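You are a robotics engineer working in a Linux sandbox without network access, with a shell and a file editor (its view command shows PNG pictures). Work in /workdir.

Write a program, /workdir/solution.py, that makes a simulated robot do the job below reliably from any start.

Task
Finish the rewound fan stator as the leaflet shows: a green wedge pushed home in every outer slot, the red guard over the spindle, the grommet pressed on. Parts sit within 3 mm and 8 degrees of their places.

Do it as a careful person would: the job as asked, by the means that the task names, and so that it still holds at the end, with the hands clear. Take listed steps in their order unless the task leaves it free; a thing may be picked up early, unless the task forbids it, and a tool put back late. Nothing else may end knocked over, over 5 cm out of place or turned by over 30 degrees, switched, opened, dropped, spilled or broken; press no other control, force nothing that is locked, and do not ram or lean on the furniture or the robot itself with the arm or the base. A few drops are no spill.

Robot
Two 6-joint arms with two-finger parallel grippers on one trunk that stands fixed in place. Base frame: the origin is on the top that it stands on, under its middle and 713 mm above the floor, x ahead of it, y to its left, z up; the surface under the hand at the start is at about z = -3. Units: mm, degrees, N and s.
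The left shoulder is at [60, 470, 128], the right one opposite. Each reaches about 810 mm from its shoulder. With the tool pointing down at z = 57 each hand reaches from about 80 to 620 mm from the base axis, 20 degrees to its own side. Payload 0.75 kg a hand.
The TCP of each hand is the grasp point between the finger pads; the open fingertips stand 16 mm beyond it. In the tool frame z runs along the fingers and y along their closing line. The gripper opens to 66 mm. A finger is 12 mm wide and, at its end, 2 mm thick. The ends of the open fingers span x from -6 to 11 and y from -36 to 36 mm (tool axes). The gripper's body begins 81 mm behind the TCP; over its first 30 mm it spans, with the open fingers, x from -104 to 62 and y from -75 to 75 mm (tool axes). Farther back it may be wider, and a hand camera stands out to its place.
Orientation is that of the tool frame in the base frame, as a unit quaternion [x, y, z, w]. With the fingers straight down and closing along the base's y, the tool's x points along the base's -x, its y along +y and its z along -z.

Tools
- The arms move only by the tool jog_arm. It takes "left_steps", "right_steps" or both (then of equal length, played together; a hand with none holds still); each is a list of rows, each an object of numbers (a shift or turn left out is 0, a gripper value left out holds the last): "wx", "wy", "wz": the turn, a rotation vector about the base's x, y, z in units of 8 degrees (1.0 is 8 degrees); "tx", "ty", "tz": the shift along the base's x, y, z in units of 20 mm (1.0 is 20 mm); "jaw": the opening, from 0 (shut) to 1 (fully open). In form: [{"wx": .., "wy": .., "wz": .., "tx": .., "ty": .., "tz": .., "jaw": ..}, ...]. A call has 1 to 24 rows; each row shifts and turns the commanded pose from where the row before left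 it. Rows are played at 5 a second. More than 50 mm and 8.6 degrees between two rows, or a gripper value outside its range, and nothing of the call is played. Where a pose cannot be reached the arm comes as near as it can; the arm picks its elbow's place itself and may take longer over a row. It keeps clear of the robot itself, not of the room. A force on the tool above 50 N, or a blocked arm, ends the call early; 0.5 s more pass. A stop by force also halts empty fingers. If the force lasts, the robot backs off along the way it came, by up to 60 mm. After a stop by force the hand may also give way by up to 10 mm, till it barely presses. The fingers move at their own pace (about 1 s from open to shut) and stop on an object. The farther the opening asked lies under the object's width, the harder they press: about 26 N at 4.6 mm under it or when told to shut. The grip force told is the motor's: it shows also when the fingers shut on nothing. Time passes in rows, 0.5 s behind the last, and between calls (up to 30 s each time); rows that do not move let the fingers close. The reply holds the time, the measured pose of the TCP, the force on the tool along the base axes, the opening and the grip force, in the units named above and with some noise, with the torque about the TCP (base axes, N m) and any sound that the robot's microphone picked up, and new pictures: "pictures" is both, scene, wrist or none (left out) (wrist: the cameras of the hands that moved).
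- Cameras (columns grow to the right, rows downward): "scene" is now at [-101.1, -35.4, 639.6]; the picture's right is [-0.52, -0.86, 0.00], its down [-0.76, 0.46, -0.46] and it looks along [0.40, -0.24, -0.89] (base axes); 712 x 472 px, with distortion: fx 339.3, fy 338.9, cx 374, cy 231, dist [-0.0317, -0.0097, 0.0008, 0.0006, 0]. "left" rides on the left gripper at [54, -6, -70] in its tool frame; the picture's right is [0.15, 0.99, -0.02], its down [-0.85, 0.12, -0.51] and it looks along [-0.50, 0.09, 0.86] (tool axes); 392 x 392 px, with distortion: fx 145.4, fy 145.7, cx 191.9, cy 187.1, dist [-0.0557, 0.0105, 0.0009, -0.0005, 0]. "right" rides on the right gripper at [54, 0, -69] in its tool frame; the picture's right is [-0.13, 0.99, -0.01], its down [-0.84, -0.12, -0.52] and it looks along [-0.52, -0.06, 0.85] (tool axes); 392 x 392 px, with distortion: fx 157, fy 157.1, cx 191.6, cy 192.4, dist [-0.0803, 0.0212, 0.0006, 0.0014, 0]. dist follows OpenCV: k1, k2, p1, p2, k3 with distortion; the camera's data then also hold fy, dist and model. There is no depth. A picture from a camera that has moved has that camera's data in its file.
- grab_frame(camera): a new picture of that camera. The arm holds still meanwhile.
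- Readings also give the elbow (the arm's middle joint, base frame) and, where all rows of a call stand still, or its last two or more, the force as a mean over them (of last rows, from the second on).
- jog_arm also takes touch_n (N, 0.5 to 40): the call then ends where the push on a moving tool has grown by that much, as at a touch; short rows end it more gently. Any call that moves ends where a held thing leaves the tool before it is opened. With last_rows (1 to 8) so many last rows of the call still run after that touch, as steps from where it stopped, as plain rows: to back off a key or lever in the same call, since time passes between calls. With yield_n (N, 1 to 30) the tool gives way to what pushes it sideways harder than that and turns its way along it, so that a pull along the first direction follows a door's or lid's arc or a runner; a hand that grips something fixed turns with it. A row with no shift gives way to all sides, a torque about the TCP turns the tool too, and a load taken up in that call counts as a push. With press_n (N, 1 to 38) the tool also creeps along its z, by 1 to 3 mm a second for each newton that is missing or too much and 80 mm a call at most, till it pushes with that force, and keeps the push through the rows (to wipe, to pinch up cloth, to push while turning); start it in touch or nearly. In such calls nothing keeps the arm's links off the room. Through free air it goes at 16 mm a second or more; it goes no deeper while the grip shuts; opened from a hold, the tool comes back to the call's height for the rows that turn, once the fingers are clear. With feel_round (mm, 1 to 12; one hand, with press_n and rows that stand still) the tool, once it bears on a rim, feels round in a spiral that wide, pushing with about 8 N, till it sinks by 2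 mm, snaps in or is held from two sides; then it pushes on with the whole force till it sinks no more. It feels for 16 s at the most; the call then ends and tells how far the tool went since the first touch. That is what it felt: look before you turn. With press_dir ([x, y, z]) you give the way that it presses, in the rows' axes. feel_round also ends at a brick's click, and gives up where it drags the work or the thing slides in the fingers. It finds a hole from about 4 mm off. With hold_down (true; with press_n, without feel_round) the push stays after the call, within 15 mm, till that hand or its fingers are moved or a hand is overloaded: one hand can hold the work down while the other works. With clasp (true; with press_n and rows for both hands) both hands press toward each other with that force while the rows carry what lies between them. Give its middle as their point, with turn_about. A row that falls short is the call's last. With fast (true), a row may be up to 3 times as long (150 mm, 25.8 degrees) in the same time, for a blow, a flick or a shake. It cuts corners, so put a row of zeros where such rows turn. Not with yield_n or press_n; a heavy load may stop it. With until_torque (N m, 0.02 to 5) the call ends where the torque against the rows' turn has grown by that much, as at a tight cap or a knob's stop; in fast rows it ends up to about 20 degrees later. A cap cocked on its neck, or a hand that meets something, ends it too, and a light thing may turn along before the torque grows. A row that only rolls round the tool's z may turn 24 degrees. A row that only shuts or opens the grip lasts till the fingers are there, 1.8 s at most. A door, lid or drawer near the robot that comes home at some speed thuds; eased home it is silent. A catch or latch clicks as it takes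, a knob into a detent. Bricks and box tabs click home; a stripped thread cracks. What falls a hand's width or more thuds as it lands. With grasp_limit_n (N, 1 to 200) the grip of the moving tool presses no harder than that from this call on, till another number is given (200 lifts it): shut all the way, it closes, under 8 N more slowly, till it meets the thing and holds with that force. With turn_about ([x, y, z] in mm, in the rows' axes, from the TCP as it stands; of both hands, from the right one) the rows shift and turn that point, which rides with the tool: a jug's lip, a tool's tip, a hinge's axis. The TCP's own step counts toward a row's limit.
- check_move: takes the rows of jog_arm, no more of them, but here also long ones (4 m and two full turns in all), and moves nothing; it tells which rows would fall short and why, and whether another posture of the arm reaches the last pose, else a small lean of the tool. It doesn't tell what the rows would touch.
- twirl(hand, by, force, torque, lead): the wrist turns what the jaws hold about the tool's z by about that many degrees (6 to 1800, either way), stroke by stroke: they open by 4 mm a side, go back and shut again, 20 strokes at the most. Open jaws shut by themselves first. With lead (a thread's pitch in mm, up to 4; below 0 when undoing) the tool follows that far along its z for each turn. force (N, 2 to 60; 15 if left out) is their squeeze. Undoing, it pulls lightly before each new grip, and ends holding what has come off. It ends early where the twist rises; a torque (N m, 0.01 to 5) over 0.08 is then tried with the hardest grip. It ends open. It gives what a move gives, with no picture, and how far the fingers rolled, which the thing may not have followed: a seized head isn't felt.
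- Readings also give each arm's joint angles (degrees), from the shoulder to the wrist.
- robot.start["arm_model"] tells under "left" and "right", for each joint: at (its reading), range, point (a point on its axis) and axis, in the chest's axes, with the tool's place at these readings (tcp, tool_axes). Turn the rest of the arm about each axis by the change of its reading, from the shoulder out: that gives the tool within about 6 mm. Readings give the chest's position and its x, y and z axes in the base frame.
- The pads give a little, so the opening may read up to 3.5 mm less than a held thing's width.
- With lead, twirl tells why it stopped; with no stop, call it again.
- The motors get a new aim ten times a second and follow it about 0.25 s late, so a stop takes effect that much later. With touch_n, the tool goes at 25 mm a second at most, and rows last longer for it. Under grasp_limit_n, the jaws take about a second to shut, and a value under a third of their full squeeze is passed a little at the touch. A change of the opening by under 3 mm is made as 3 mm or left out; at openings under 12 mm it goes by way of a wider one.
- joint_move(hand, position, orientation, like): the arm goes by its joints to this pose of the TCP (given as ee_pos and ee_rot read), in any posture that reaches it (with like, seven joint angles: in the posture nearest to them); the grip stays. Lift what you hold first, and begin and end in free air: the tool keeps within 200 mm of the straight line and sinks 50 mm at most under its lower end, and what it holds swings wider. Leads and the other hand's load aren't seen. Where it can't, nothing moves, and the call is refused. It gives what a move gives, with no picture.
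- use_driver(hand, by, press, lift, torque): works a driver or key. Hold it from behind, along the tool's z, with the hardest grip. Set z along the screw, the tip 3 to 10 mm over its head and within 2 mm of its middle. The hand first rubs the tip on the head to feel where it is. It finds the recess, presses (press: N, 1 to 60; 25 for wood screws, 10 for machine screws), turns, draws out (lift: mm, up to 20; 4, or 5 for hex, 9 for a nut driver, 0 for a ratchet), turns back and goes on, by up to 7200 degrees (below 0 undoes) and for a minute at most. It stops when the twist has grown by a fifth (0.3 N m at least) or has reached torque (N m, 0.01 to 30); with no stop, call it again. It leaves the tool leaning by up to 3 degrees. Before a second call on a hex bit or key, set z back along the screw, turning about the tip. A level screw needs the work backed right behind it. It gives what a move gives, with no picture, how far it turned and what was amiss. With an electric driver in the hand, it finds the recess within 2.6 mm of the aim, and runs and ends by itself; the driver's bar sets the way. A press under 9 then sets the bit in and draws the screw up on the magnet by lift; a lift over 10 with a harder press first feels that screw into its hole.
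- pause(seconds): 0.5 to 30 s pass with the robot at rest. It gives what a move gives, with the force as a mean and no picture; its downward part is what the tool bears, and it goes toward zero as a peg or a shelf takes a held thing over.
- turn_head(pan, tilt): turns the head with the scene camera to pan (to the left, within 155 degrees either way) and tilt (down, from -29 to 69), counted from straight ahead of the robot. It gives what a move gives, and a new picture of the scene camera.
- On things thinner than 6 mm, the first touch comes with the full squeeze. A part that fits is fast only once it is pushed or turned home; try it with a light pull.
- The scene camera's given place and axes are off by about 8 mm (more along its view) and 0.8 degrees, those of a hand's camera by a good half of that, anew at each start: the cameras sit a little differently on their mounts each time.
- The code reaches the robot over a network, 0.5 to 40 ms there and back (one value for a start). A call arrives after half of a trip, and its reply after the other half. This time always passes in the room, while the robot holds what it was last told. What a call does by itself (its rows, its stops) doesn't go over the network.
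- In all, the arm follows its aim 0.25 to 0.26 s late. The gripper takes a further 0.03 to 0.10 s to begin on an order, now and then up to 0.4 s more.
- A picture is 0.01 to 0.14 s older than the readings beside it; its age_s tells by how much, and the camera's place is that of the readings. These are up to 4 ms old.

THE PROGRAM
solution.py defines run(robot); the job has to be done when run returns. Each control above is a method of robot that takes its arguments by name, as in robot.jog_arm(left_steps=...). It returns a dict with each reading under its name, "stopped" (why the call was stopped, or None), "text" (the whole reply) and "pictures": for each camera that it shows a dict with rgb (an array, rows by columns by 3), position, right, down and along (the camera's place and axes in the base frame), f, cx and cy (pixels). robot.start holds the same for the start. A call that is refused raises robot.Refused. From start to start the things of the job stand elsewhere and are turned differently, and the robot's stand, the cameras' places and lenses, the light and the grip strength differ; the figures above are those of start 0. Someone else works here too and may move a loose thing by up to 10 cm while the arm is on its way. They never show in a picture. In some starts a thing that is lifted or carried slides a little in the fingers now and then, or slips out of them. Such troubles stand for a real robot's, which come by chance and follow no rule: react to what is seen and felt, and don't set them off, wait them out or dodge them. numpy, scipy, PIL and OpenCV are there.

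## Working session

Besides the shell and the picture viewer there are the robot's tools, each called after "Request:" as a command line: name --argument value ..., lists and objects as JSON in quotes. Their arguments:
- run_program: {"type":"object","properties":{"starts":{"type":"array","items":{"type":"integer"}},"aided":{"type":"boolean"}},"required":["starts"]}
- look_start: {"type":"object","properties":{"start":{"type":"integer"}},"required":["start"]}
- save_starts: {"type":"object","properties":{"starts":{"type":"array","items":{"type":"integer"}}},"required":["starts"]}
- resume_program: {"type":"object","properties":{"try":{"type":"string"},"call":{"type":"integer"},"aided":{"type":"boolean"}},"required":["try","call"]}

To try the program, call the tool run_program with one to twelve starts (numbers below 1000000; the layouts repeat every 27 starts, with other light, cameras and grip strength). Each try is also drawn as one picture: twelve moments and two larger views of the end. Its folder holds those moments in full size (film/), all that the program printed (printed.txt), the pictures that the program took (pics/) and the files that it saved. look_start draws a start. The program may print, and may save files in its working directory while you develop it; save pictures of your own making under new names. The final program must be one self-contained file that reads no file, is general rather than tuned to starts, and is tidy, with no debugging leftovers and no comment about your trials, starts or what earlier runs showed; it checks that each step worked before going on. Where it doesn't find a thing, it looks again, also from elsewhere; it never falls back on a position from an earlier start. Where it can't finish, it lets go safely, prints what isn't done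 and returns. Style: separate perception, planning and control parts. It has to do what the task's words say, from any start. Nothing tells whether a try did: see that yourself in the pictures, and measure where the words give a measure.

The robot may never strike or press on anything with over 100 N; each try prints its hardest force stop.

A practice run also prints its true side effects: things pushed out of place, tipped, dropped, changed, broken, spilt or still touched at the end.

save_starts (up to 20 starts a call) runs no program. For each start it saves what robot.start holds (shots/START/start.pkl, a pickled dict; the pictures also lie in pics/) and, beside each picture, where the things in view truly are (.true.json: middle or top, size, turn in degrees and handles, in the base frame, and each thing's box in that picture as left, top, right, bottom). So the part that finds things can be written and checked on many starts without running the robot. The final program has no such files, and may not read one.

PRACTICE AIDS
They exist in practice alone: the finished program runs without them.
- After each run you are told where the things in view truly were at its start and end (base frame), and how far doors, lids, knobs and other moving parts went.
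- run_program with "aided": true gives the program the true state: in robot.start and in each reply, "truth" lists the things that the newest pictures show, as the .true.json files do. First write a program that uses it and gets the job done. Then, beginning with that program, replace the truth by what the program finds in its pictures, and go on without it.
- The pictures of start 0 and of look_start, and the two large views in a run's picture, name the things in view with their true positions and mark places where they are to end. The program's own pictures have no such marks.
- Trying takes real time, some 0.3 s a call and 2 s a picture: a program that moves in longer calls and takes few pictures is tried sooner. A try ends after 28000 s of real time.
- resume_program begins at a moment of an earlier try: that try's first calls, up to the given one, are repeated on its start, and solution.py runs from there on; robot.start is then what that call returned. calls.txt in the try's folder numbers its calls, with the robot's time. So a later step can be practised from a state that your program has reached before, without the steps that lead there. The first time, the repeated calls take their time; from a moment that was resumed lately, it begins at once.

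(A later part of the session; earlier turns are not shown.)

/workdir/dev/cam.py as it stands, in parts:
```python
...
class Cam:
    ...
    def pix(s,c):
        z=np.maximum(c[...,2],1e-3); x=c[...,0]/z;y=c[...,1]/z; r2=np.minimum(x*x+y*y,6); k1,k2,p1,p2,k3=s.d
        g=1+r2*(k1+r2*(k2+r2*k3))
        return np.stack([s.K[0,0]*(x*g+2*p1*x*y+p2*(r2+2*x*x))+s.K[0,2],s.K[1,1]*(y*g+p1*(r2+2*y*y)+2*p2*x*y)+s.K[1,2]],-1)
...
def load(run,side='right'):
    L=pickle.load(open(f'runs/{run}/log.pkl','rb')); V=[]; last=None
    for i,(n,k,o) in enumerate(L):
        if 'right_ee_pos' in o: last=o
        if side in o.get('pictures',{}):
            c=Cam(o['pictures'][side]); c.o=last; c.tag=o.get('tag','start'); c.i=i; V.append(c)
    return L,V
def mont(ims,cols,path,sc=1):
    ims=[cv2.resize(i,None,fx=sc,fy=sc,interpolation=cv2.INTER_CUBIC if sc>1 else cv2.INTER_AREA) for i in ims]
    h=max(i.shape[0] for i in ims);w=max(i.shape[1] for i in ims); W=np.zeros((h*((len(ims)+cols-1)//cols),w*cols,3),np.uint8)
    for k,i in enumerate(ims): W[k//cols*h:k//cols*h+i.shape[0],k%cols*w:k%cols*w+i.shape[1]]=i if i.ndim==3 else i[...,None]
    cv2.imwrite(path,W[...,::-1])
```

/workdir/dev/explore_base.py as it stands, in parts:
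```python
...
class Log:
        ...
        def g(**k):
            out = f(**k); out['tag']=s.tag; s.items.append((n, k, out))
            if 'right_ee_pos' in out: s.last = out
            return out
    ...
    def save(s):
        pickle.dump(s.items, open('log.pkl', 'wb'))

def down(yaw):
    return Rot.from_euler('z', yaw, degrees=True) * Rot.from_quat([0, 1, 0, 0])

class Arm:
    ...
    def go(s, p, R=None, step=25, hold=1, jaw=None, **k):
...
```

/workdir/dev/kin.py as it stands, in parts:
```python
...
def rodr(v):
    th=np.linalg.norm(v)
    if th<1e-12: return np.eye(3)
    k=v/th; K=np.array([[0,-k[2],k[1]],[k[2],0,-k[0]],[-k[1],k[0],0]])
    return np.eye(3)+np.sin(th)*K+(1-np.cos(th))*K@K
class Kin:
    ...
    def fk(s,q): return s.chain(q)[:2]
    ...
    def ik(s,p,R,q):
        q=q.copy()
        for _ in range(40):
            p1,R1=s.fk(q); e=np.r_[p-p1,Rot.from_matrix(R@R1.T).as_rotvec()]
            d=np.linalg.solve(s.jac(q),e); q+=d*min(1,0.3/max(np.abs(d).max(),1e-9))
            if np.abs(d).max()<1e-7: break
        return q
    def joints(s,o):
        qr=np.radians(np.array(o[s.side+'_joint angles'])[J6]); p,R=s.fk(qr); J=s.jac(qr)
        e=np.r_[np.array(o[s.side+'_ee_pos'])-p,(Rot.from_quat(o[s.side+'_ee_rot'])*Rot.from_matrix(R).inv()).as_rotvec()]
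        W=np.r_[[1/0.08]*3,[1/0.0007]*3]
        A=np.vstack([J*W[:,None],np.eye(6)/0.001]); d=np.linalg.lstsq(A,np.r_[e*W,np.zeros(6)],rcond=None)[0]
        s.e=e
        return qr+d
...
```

```bash
cd /workdir; cat dev/explore_base.py dev/kin.py > solution.py; cat >> solution.py <<'E'

def run(robot):
    r = Log(robot)
    try:
        a = Arm(r); K = Kin(robot.start)
        r.tag='jm'
        p=a.p.copy(); o=r.joint_move(hand='right',position=p.tolist(),orientation=down(0).as_quat().tolist()); a.R=down(0); o['cmd']=(p,a.R.as_quat())
        r.tag='go'
        o = a.go([150, -120, 200], down(40))
        o = a.go([150, -120, 80], down(40),hold=3)
        o = a.go([150, -120, 86], down(40),hold=3)
        for st in [0.01,0.1,0.3]:
            for ax in (0,1):
                r.tag=f't{st}_{ax}'
                for i in range(16): a.go(a.p+np.eye(3)[ax]*st,hold=2)
        r.tag='z'
        for i in range(20): a.go(a.p+[0,0,-1],hold=2)
        r.tag='zslow'
        for i in range(12): a.go(a.p+[0,0,-1.5],step=0.3,hold=2)
        r.tag='xslow'
        for i in range(12): a.go(a.p+[-1.5,0,0],step=0.3,hold=2)
        r.tag='sh'
        q0 = K.ik(a.p, a.R.as_matrix(), K.joints(o))
        for i in range(16):
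            q0[1]+=np.radians(0.15); p,R=K.fk(q0); a.go(p,Rot.from_matrix(R),hold=2)
        r.tag='jaw'
        for j in [0.5,0.2,0.1,0.0,0.1,0.15,0.05,0.12]: a.go(a.p,jaw=j,hold=2)
    finally:
        r.save()
E
```

```text
(no output)
```

Request:
run_program --starts '[0]' --aided true

```text
start 0: the program ran to its end; ended at 216 s after 168 calls; force stops 0; side effects: none; picture: runs/008_start0/film.png
truly, at the start (base frame, mm): red guard disc middle [307.0, 82.0, 14.0], turned -140.0 degrees; black rubber grommet middle [335.0, -384.0, 13.0], turned -68.0 degrees; green slot wedge middle [254.0, -68.0, 23.0], turned -82.0 degrees; green slot wedge middle [250.0, -35.0, 23.0], turned 96.0 degrees; green slot wedge middle [245.0, -1.0, 23.0], turned 98.0 degrees; green slot wedge middle [297.0, -63.0, 23.0], turned -82.0 degrees; green slot wedge middle [292.0, -29.0, 23.0], turned 96.0 degrees; green slot wedge middle [293.0, 22.0, 23.0], turned 96.0 degrees; rewound fan stator middle [290.0, -169.0, 61.0], turned -82.0 degrees; stator leaflet middle [491.0, -137.0, 125.0], turned -82.0 degrees; wedging board middle [290.0, -169.0, 17.0], turned -82.0 degrees
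truly, at the end (base frame, mm): red guard disc middle [307.0, 82.0, 14.0], turned -140.0 degrees; green slot wedge middle [250.0, -35.0, 23.0], turned 96.0 degrees; green slot wedge middle [245.0, -1.0, 23.0], turned 98.0 degrees; green slot wedge middle [292.0, -29.0, 23.0], turned 96.0 degrees; green slot wedge middle [293.0, 22.0, 23.0], turned 96.0 degrees; rewound fan stator middle [290.0, -169.0, 61.0], turned -82.0 degrees; wedging board middle [290.0, -169.0, 17.0], turned -82.0 degrees; stator leaflet middle [491.0, -137.0, 125.0], turned -82.0 degrees
```

```bash
cd /workdir; cat > dev/a7.py <<'E'
import pickle,sys,glob; sys.path.insert(0,'dev')
from kin import *
np.set_printoptions(precision=1,suppress=True,linewidth=200)
L=pickle.load(open(sorted(glob.glob('runs/*/log.pkl'))[-1],'rb')); K=Kin(L[0][2])
tags=list(dict.fromkeys(o.get('tag') for n,k,o in L))[3:]
f=lambda a,m=10:' '.join(str(int(round(v*m))) for v in a)
for t in tags:
    O=[o for n,k,o in L if o.get('tag')==t]; E=np.array([o['right_ee_pos']-o['cmd'][0] for o in O])
    print(t,'x:',f(E[:,0]),'| y:',f(E[:,1]),'| z:',f(E[:,2]))
    if t=='jaw': print([(o['time_s'],o['right_opening']) for o in O])
    if t in('t0.01_0','sh'):
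        Q=np.degrees([K.joints(o) for o in O]); Q-=Q[0]
        for j in range(6): print('   ',j,f(Q[:,j],100))
E
python3 dev/a7.py
```

```text
t0.01_0 x: -7 -7 -7 -7 -7 -8 -8 -8 -8 -8 -8 -8 -8 -8 -8 -9 | y: -18 -18 -18 -18 -18 -18 -18 -18 -18 -18 -18 -18 -18 -18 -18 -18 | z: -57 -57 -57 -57 -57 -57 -57 -57 -57 -57 -57 -57 -57 -57 -57 -57
    0 0 0 0 0 0 0 0 0 0 0 0 0 0 0 0 0
    1 0 0 0 0 0 0 0 0 0 0 0 0 0 0 0 0
    2 0 0 0 0 0 0 0 0 0 0 0 0 0 0 0 0
    3 0 0 0 0 0 0 0 0 0 0 0 0 0 0 0 0
    4 0 0 0 0 0 0 0 0 0 0 0 0 0 0 0 0
    5 0 0 0 0 0 0 0 0 0 0 0 0 0 0 0 0
t0.01_1 x: -9 -9 -9 -9 -9 -9 -9 -9 -9 -9 -9 -9 -9 -9 -9 -9 | y: -18 -18 -18 -18 -19 -19 -19 -19 -19 -19 -19 -19 -19 -19 -20 -20 | z: -57 -57 -57 -57 -57 -57 -57 -57 -57 -57 -57 -57 -57 -57 -57 -57
t0.1_0 x: -13 -14 -15 -16 -17 -18 -13 -15 -16 -11 -12 -13 -14 -15 -16 -14 | y: -27 -27 -27 -27 -27 -27 -32 -33 -33 -34 -34 -34 -34 -34 -34 -27 | z: -57 -57 -57 -57 -57 -57 -57 -57 -56 -56 -56 -56 -56 -56 -56 -49
t0.1_1 x: -14 -14 -14 -14 -14 -14 -14 -14 -14 -14 -14 -13 -13 -13 -13 -13 | y: -28 -29 -30 -31 -32 -33 -34 -35 -36 -37 -38 -29 -30 -31 -32 -33 | z: -49 -49 -49 -49 -49 -49 -49 -49 -49 -49 -49 -43 -43 -43 -43 -45
t0.3_0 x: -16 -19 -22 -12 -12 -15 -12 -15 -12 -15 -13 -16 -19 -17 -15 -18 | y: -33 -33 -33 -26 -27 -27 -28 -28 -31 -31 -34 -34 -34 -23 -23 -22 | z: -45 -45 -45 -33 -33 -33 -38 -38 -35 -35 -36 -36 -36 -39 -39 -39
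t0.3_1 x: -18 -13 -13 -13 -13 -13 -13 -9 -9 -9 -9 -5 -5 -5 -5 -3 | y: -25 -31 -34 -30 -33 -35 -38 -33 -36 -39 -42 -36 -39 -42 -45 -32 | z: -39 -37 -37 -39 -39 -39 -39 -40 -40 -40 -40 -41 -41 -41 -41 -41
z x: -3 -3 -1 -1 0 3 4 4 4 6 6 6 4 2 2 5 6 5 6 6 | y: -32 -32 -34 -32 -25 -21 -15 -8 -11 -6 -7 -5 -8 -12 -9 -9 -6 -7 -5 -5 | z: -31 -22 -18 -10 -10 0 9 2 -1 -6 -1 -6 -3 -1 -11 -5 0 -3 -1 9
zslow x: 3 7 4 7 4 4 1 3 3 4 3 6 | y: -2 -6 -8 -3 -8 -7 -9 -4 -6 -6 -10 -2 | z: 2 4 -9 -1 -4 1 -11 -1 -1 -4 -5 0
xslow x: 16 6 16 16 10 7 9 14 15 14 6 18 | y: -1 -9 -9 -5 -9 -5 0 -1 -13 -11 -14 -20 | z: -3 -14 -19 -19 -23 -25 -24 -26 -41 -41 -47 -51
sh x: 17 6 7 4 5 5 4 4 5 2 6 6 5 2 0 0 | y: -17 -12 -10 -11 -14 -12 -14 -12 -14 -16 -19 -17 -17 -23 -19 -18 | z: -42 -36 -26 -22 -21 -15 -19 -10 -16 -19 -29 -22 -20 -33 -24 -19
    0 0 21 21 25 24 24 22 23 23 25 20 21 21 24 28 27
    1 0 1 1 1 14 19 41 43 68 84 119 124 135 168 169 179
    2 0 6 6 17 18 18 17 16 16 20 16 13 16 19 18 15
    3 0 -8 -8 -8 -10 -10 -2 -6 -7 -5 -7 -10 -5 -9 -7 -5
    4 0 -10 -10 -21 -15 -17 -13 -8 -8 -10 -5 0 -4 0 -1 4
    5 0 37 37 39 39 39 36 38 38 38 33 35 33 37 39 37
jaw x: 3 -4 -2 -8 -13 -15 -15 -16 | y: -19 -16 -17 -13 -27 -26 -26 -26 | z: -19 -16 -16 -16 -38 -38 -38 -38
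[(206.3, 32.9), (207.8, 13.0), (209.2, 5.9), (210.5, 0.0), (211.9, 5.9), (213.4, 10.1), (214.8, 4.0), (215.9, 7.9)]
```

```bash
cd /workdir; python3 - <<'E'
import sys; sys.path.insert(0,'dev')
from cam import *
ims=[]
for run in ['006_start0','007_start1','007_start9']:
    L,V=load(run); 
    A=[v for v in V if v.o['right_opening']>65]; m=np.percentile([v.rgb for v in A],90,axis=0)
    ims.append((255*(m/255)**0.55).astype(np.uint8)[120:320,60:330])
    v=[v for v in V if v.tag=='fingers' and 5<v.o['right_opening']<14][0]
    ims.append((255*(v.rgb/255)**0.55).astype(np.uint8)[120:320,60:330])
mont(ims,2,'dev/m.png',2.4)
E
```

```text
(no output)
```

View /workdir/dev/m.png

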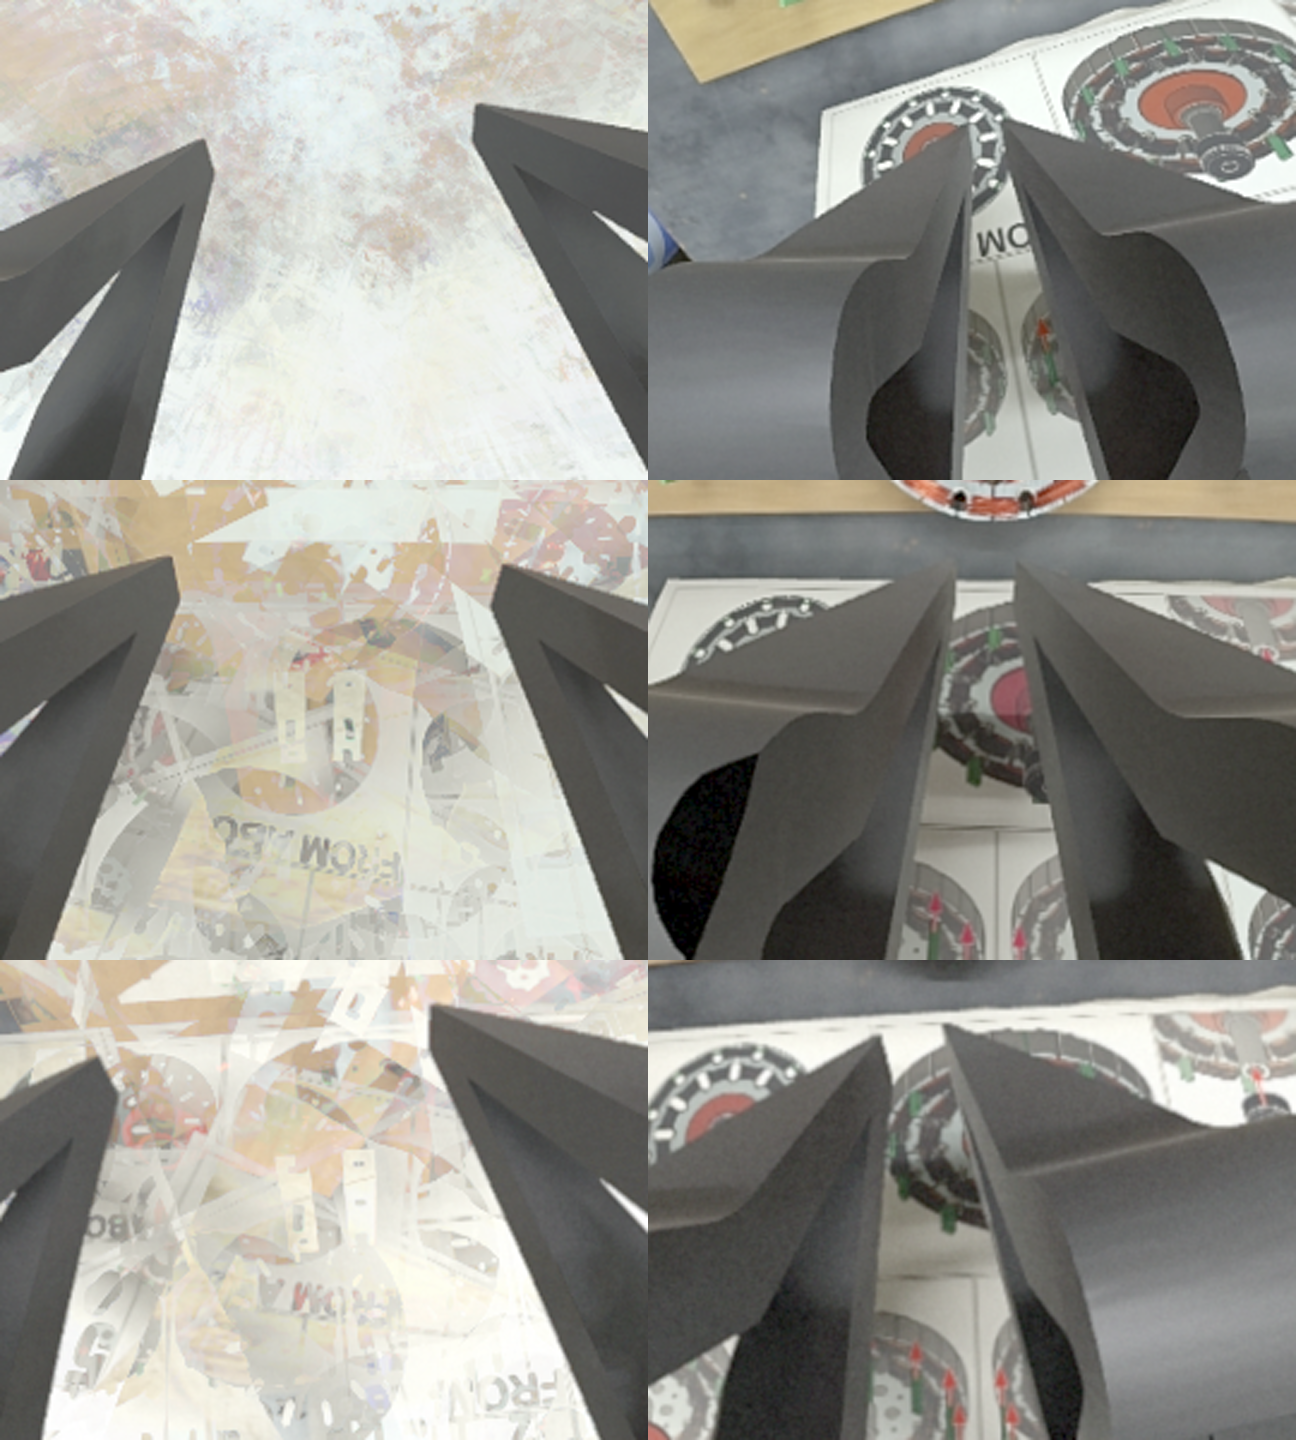

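```bash
cd /workdir; cat > dev/a8.py <<'E'
import sys; sys.path.insert(0,'dev')
from cam import *; from kin import *
from scipy.optimize import least_squares
from scipy.ndimage import map_coordinates
np.set_printoptions(precision=2,suppress=True,linewidth=200)
cal={'006_start0':[-6.65,-0.38,0.27,0.32,-0.65,-0.03],'006_start27':[-4.62,-1.53,-1.48,-0.6,-0.35,0.06],'007_start1':[-11.65,-2.88,7.25,0.12,-0.28,0.06],'007_start4':[2.13,-2.07,-1.42,0.25,-0.11,-0.02],'007_start7':[2.59,-2.61,-2.32,-0.39,-0.56,-0.1],'007_start9':[-2.28,3.91,0.02,0.01,-0.44,-0.12],'007_start17':[0.76,-3.44,0.92,0.15,-0.6,0.05]}
D=[]
for run,c in cal.items():
    L,V=load(run); K=Kin(L[0][2]); cp=[];cR=[]
    for v in V:
        p,R=K.fk(K.joints(v.o)); cp.append((v.p-p)@R); cR.append(R.T@v.R)
    cp=np.median(cp,0); cR=Rot.from_matrix(np.array(cR)).mean().as_matrix()
    A=[v for v in V if v.o['right_opening']>65]; I=[(np.mean([v.o['right_opening'] for v in A]),np.mean([v.rgb.mean(2) for v in A],0))]+[(v.o['right_opening'],v.rgb.mean(2)) for v in V if v.tag=='fingers' and 14<v.o['right_opening']<60]
    A=[v for v in V if v.tag in('ring',)]
    if A: I.append((A[0].o['right_opening'],np.mean([v.rgb.mean(2) for v in A],0)))
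    D.append((V[0],cp+c[:3],rodr(np.radians(c[3:]))@cR,I,cp))
# geometry: Ax,Az,Bx,Bz, thick, outer dx,dy per dz, back dx,dy per dz
g0=np.array([5,16,-6,16,1.0,0.25,0.4,-0.25,0.03,0.0,0.0])
def pts(g,op):
    X=[];N=[]
    for s in(1,-1):
        h=op/2+g[9]; A=np.array([g[0],s*h,g[1]]);B=np.array([g[2],s*h,g[3]]);Ao=A+[0,s*g[4],0]
        for a,b,n in((Ao+[g[5]*35,s*g[6]*35,-35],Ao,14),(A,B,5),(B,B+[g[7]*45,s*g[8]*45,-45],14)):
            if n==5 and op<30: continue
            t=(np.arange(n)+1)/(n+1); X.append(a+t[:,None]*(b-a)); N.append(np.tile(s*(b-a)/np.linalg.norm(b-a),(n,1)))
    return np.concatenate(X),np.concatenate(N)
def pr(d,x,X): return d[0].pix((X-d[1]-x[:3])@(rodr(np.radians(x[3:]))@d[2]))
x=np.r_[g0,np.zeros(6*len(D))]
for rng in(14,10,6,3,2):
    M=[]
    for k,d in enumerate(D):
        xc=x[11+6*k:17+6*k]
        for op,im in d[3]:
            X,T=pts(x[:11],op); u=pr(d,xc,X); t=pr(d,xc,X+T*.1)-u; t/=np.linalg.norm(t,axis=1)[:,None]; n=np.c_[-t[:,1],t[:,0]]
            s=np.arange(-rng-1,rng+1.01,.1); S=u[:,None]+s[None,:,None]*n[:,None]; p=map_coordinates(cv2.GaussianBlur(im,(0,0),.7),[S[...,1],S[...,0]],order=3,mode='nearest'); gr=p[:,20:]-p[:,:-20]
            j=(gr/(20+p[:,:-20]*(rng>2))).argmax(1); M.append((k,op,u+s[10+j,None]*n,n*(gr.max(1)>25)[:,None]))
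    def f(x):
        r=[((m-pr(D[k],x[11+6*k:17+6*k],pts(x[:11],op)[0]))*n).sum(1)-x[10]*abs(n).any(1) for k,op,m,n in M]
        return np.r_[np.concatenate(r)/.3,x[11:]/np.tile([1,1,3,.2,.2,.5],len(D)),(x[:11]-g0)/[5,.1,5,5,1,1,1,1,1,1,.3]]
    s=least_squares(f,x,loss='soft_l1'); x=s.x; print(x[:11],np.median(abs(s.fun))*.3)
for k,d in enumerate(D): print(x[11+6*k:17+6*k],'vs given',d[1]+x[11+6*k:14+6*k]-d[4])
ims=[]
for k,j in((0,0),(0,-1),(2,1),(5,0)):
    d=D[k]; op,im=d[3][j]; im=cv2.resize(np.dstack([(255*(im/255)**.6).astype(np.uint8)]*3),None,fx=2,fy=2)
    for u in pr(d,x[11+6*k:17+6*k],pts(x[:11],op)[0]): cv2.circle(im,tuple((u*2+.5).round().astype(int).tolist()),1,(255,0,0),-1)
    ims.append(im[240:560])
mont(ims,2,'dev/m.png')
E
python3 dev/a8.py
```

```text
[ 8.93 16.01 -2.16 12.84  1.95  0.19  0.44 -0.36  0.1  -0.73 -1.84] 0.14005122029165396
[ 9.13 15.99 -1.66 16.42  2.34  0.19  0.46 -0.36  0.1  -0.66 -1.52] 0.12208502222025608
[ 9.12 15.99 -1.66 16.2   2.5   0.19  0.45 -0.36  0.11 -0.7  -1.51] 0.11992463329893588
[ 9.05 15.99 -1.63 16.19  2.37  0.19  0.45 -0.36  0.11 -0.62 -1.34] 0.10119448314355628
[ 8.89 15.99 -1.51 16.2   2.53  0.19  0.45 -0.37  0.11 -0.56 -0.88] 0.07800774961215784
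[0.02 0.21 1.55 0.07 0.01 0.29] vs given [-6.63 -0.17  1.82]
[-0.21 -0.12  2.11  0.07  0.06  0.03] vs given [-4.83 -1.65  0.63]
[ 0.09  0.01  0.95  0.14 -0.03 -0.07] vs given [-11.56  -2.87   8.2 ]
[ 0.13 -0.26  0.67  0.03 -0.01 -0.1 ] vs given [ 2.26 -2.33 -0.75]
[-0.26  0.49  0.7   0.18  0.02  0.19] vs given [ 2.33 -2.12 -1.62]
[-0.03  0.08  2.06  0.13  0.01  0.17] vs given [-2.31  3.99  2.08]
[-0.01  0.09  1.33  0.07 -0.03  0.16] vs given [ 0.75 -3.35  2.25]
```

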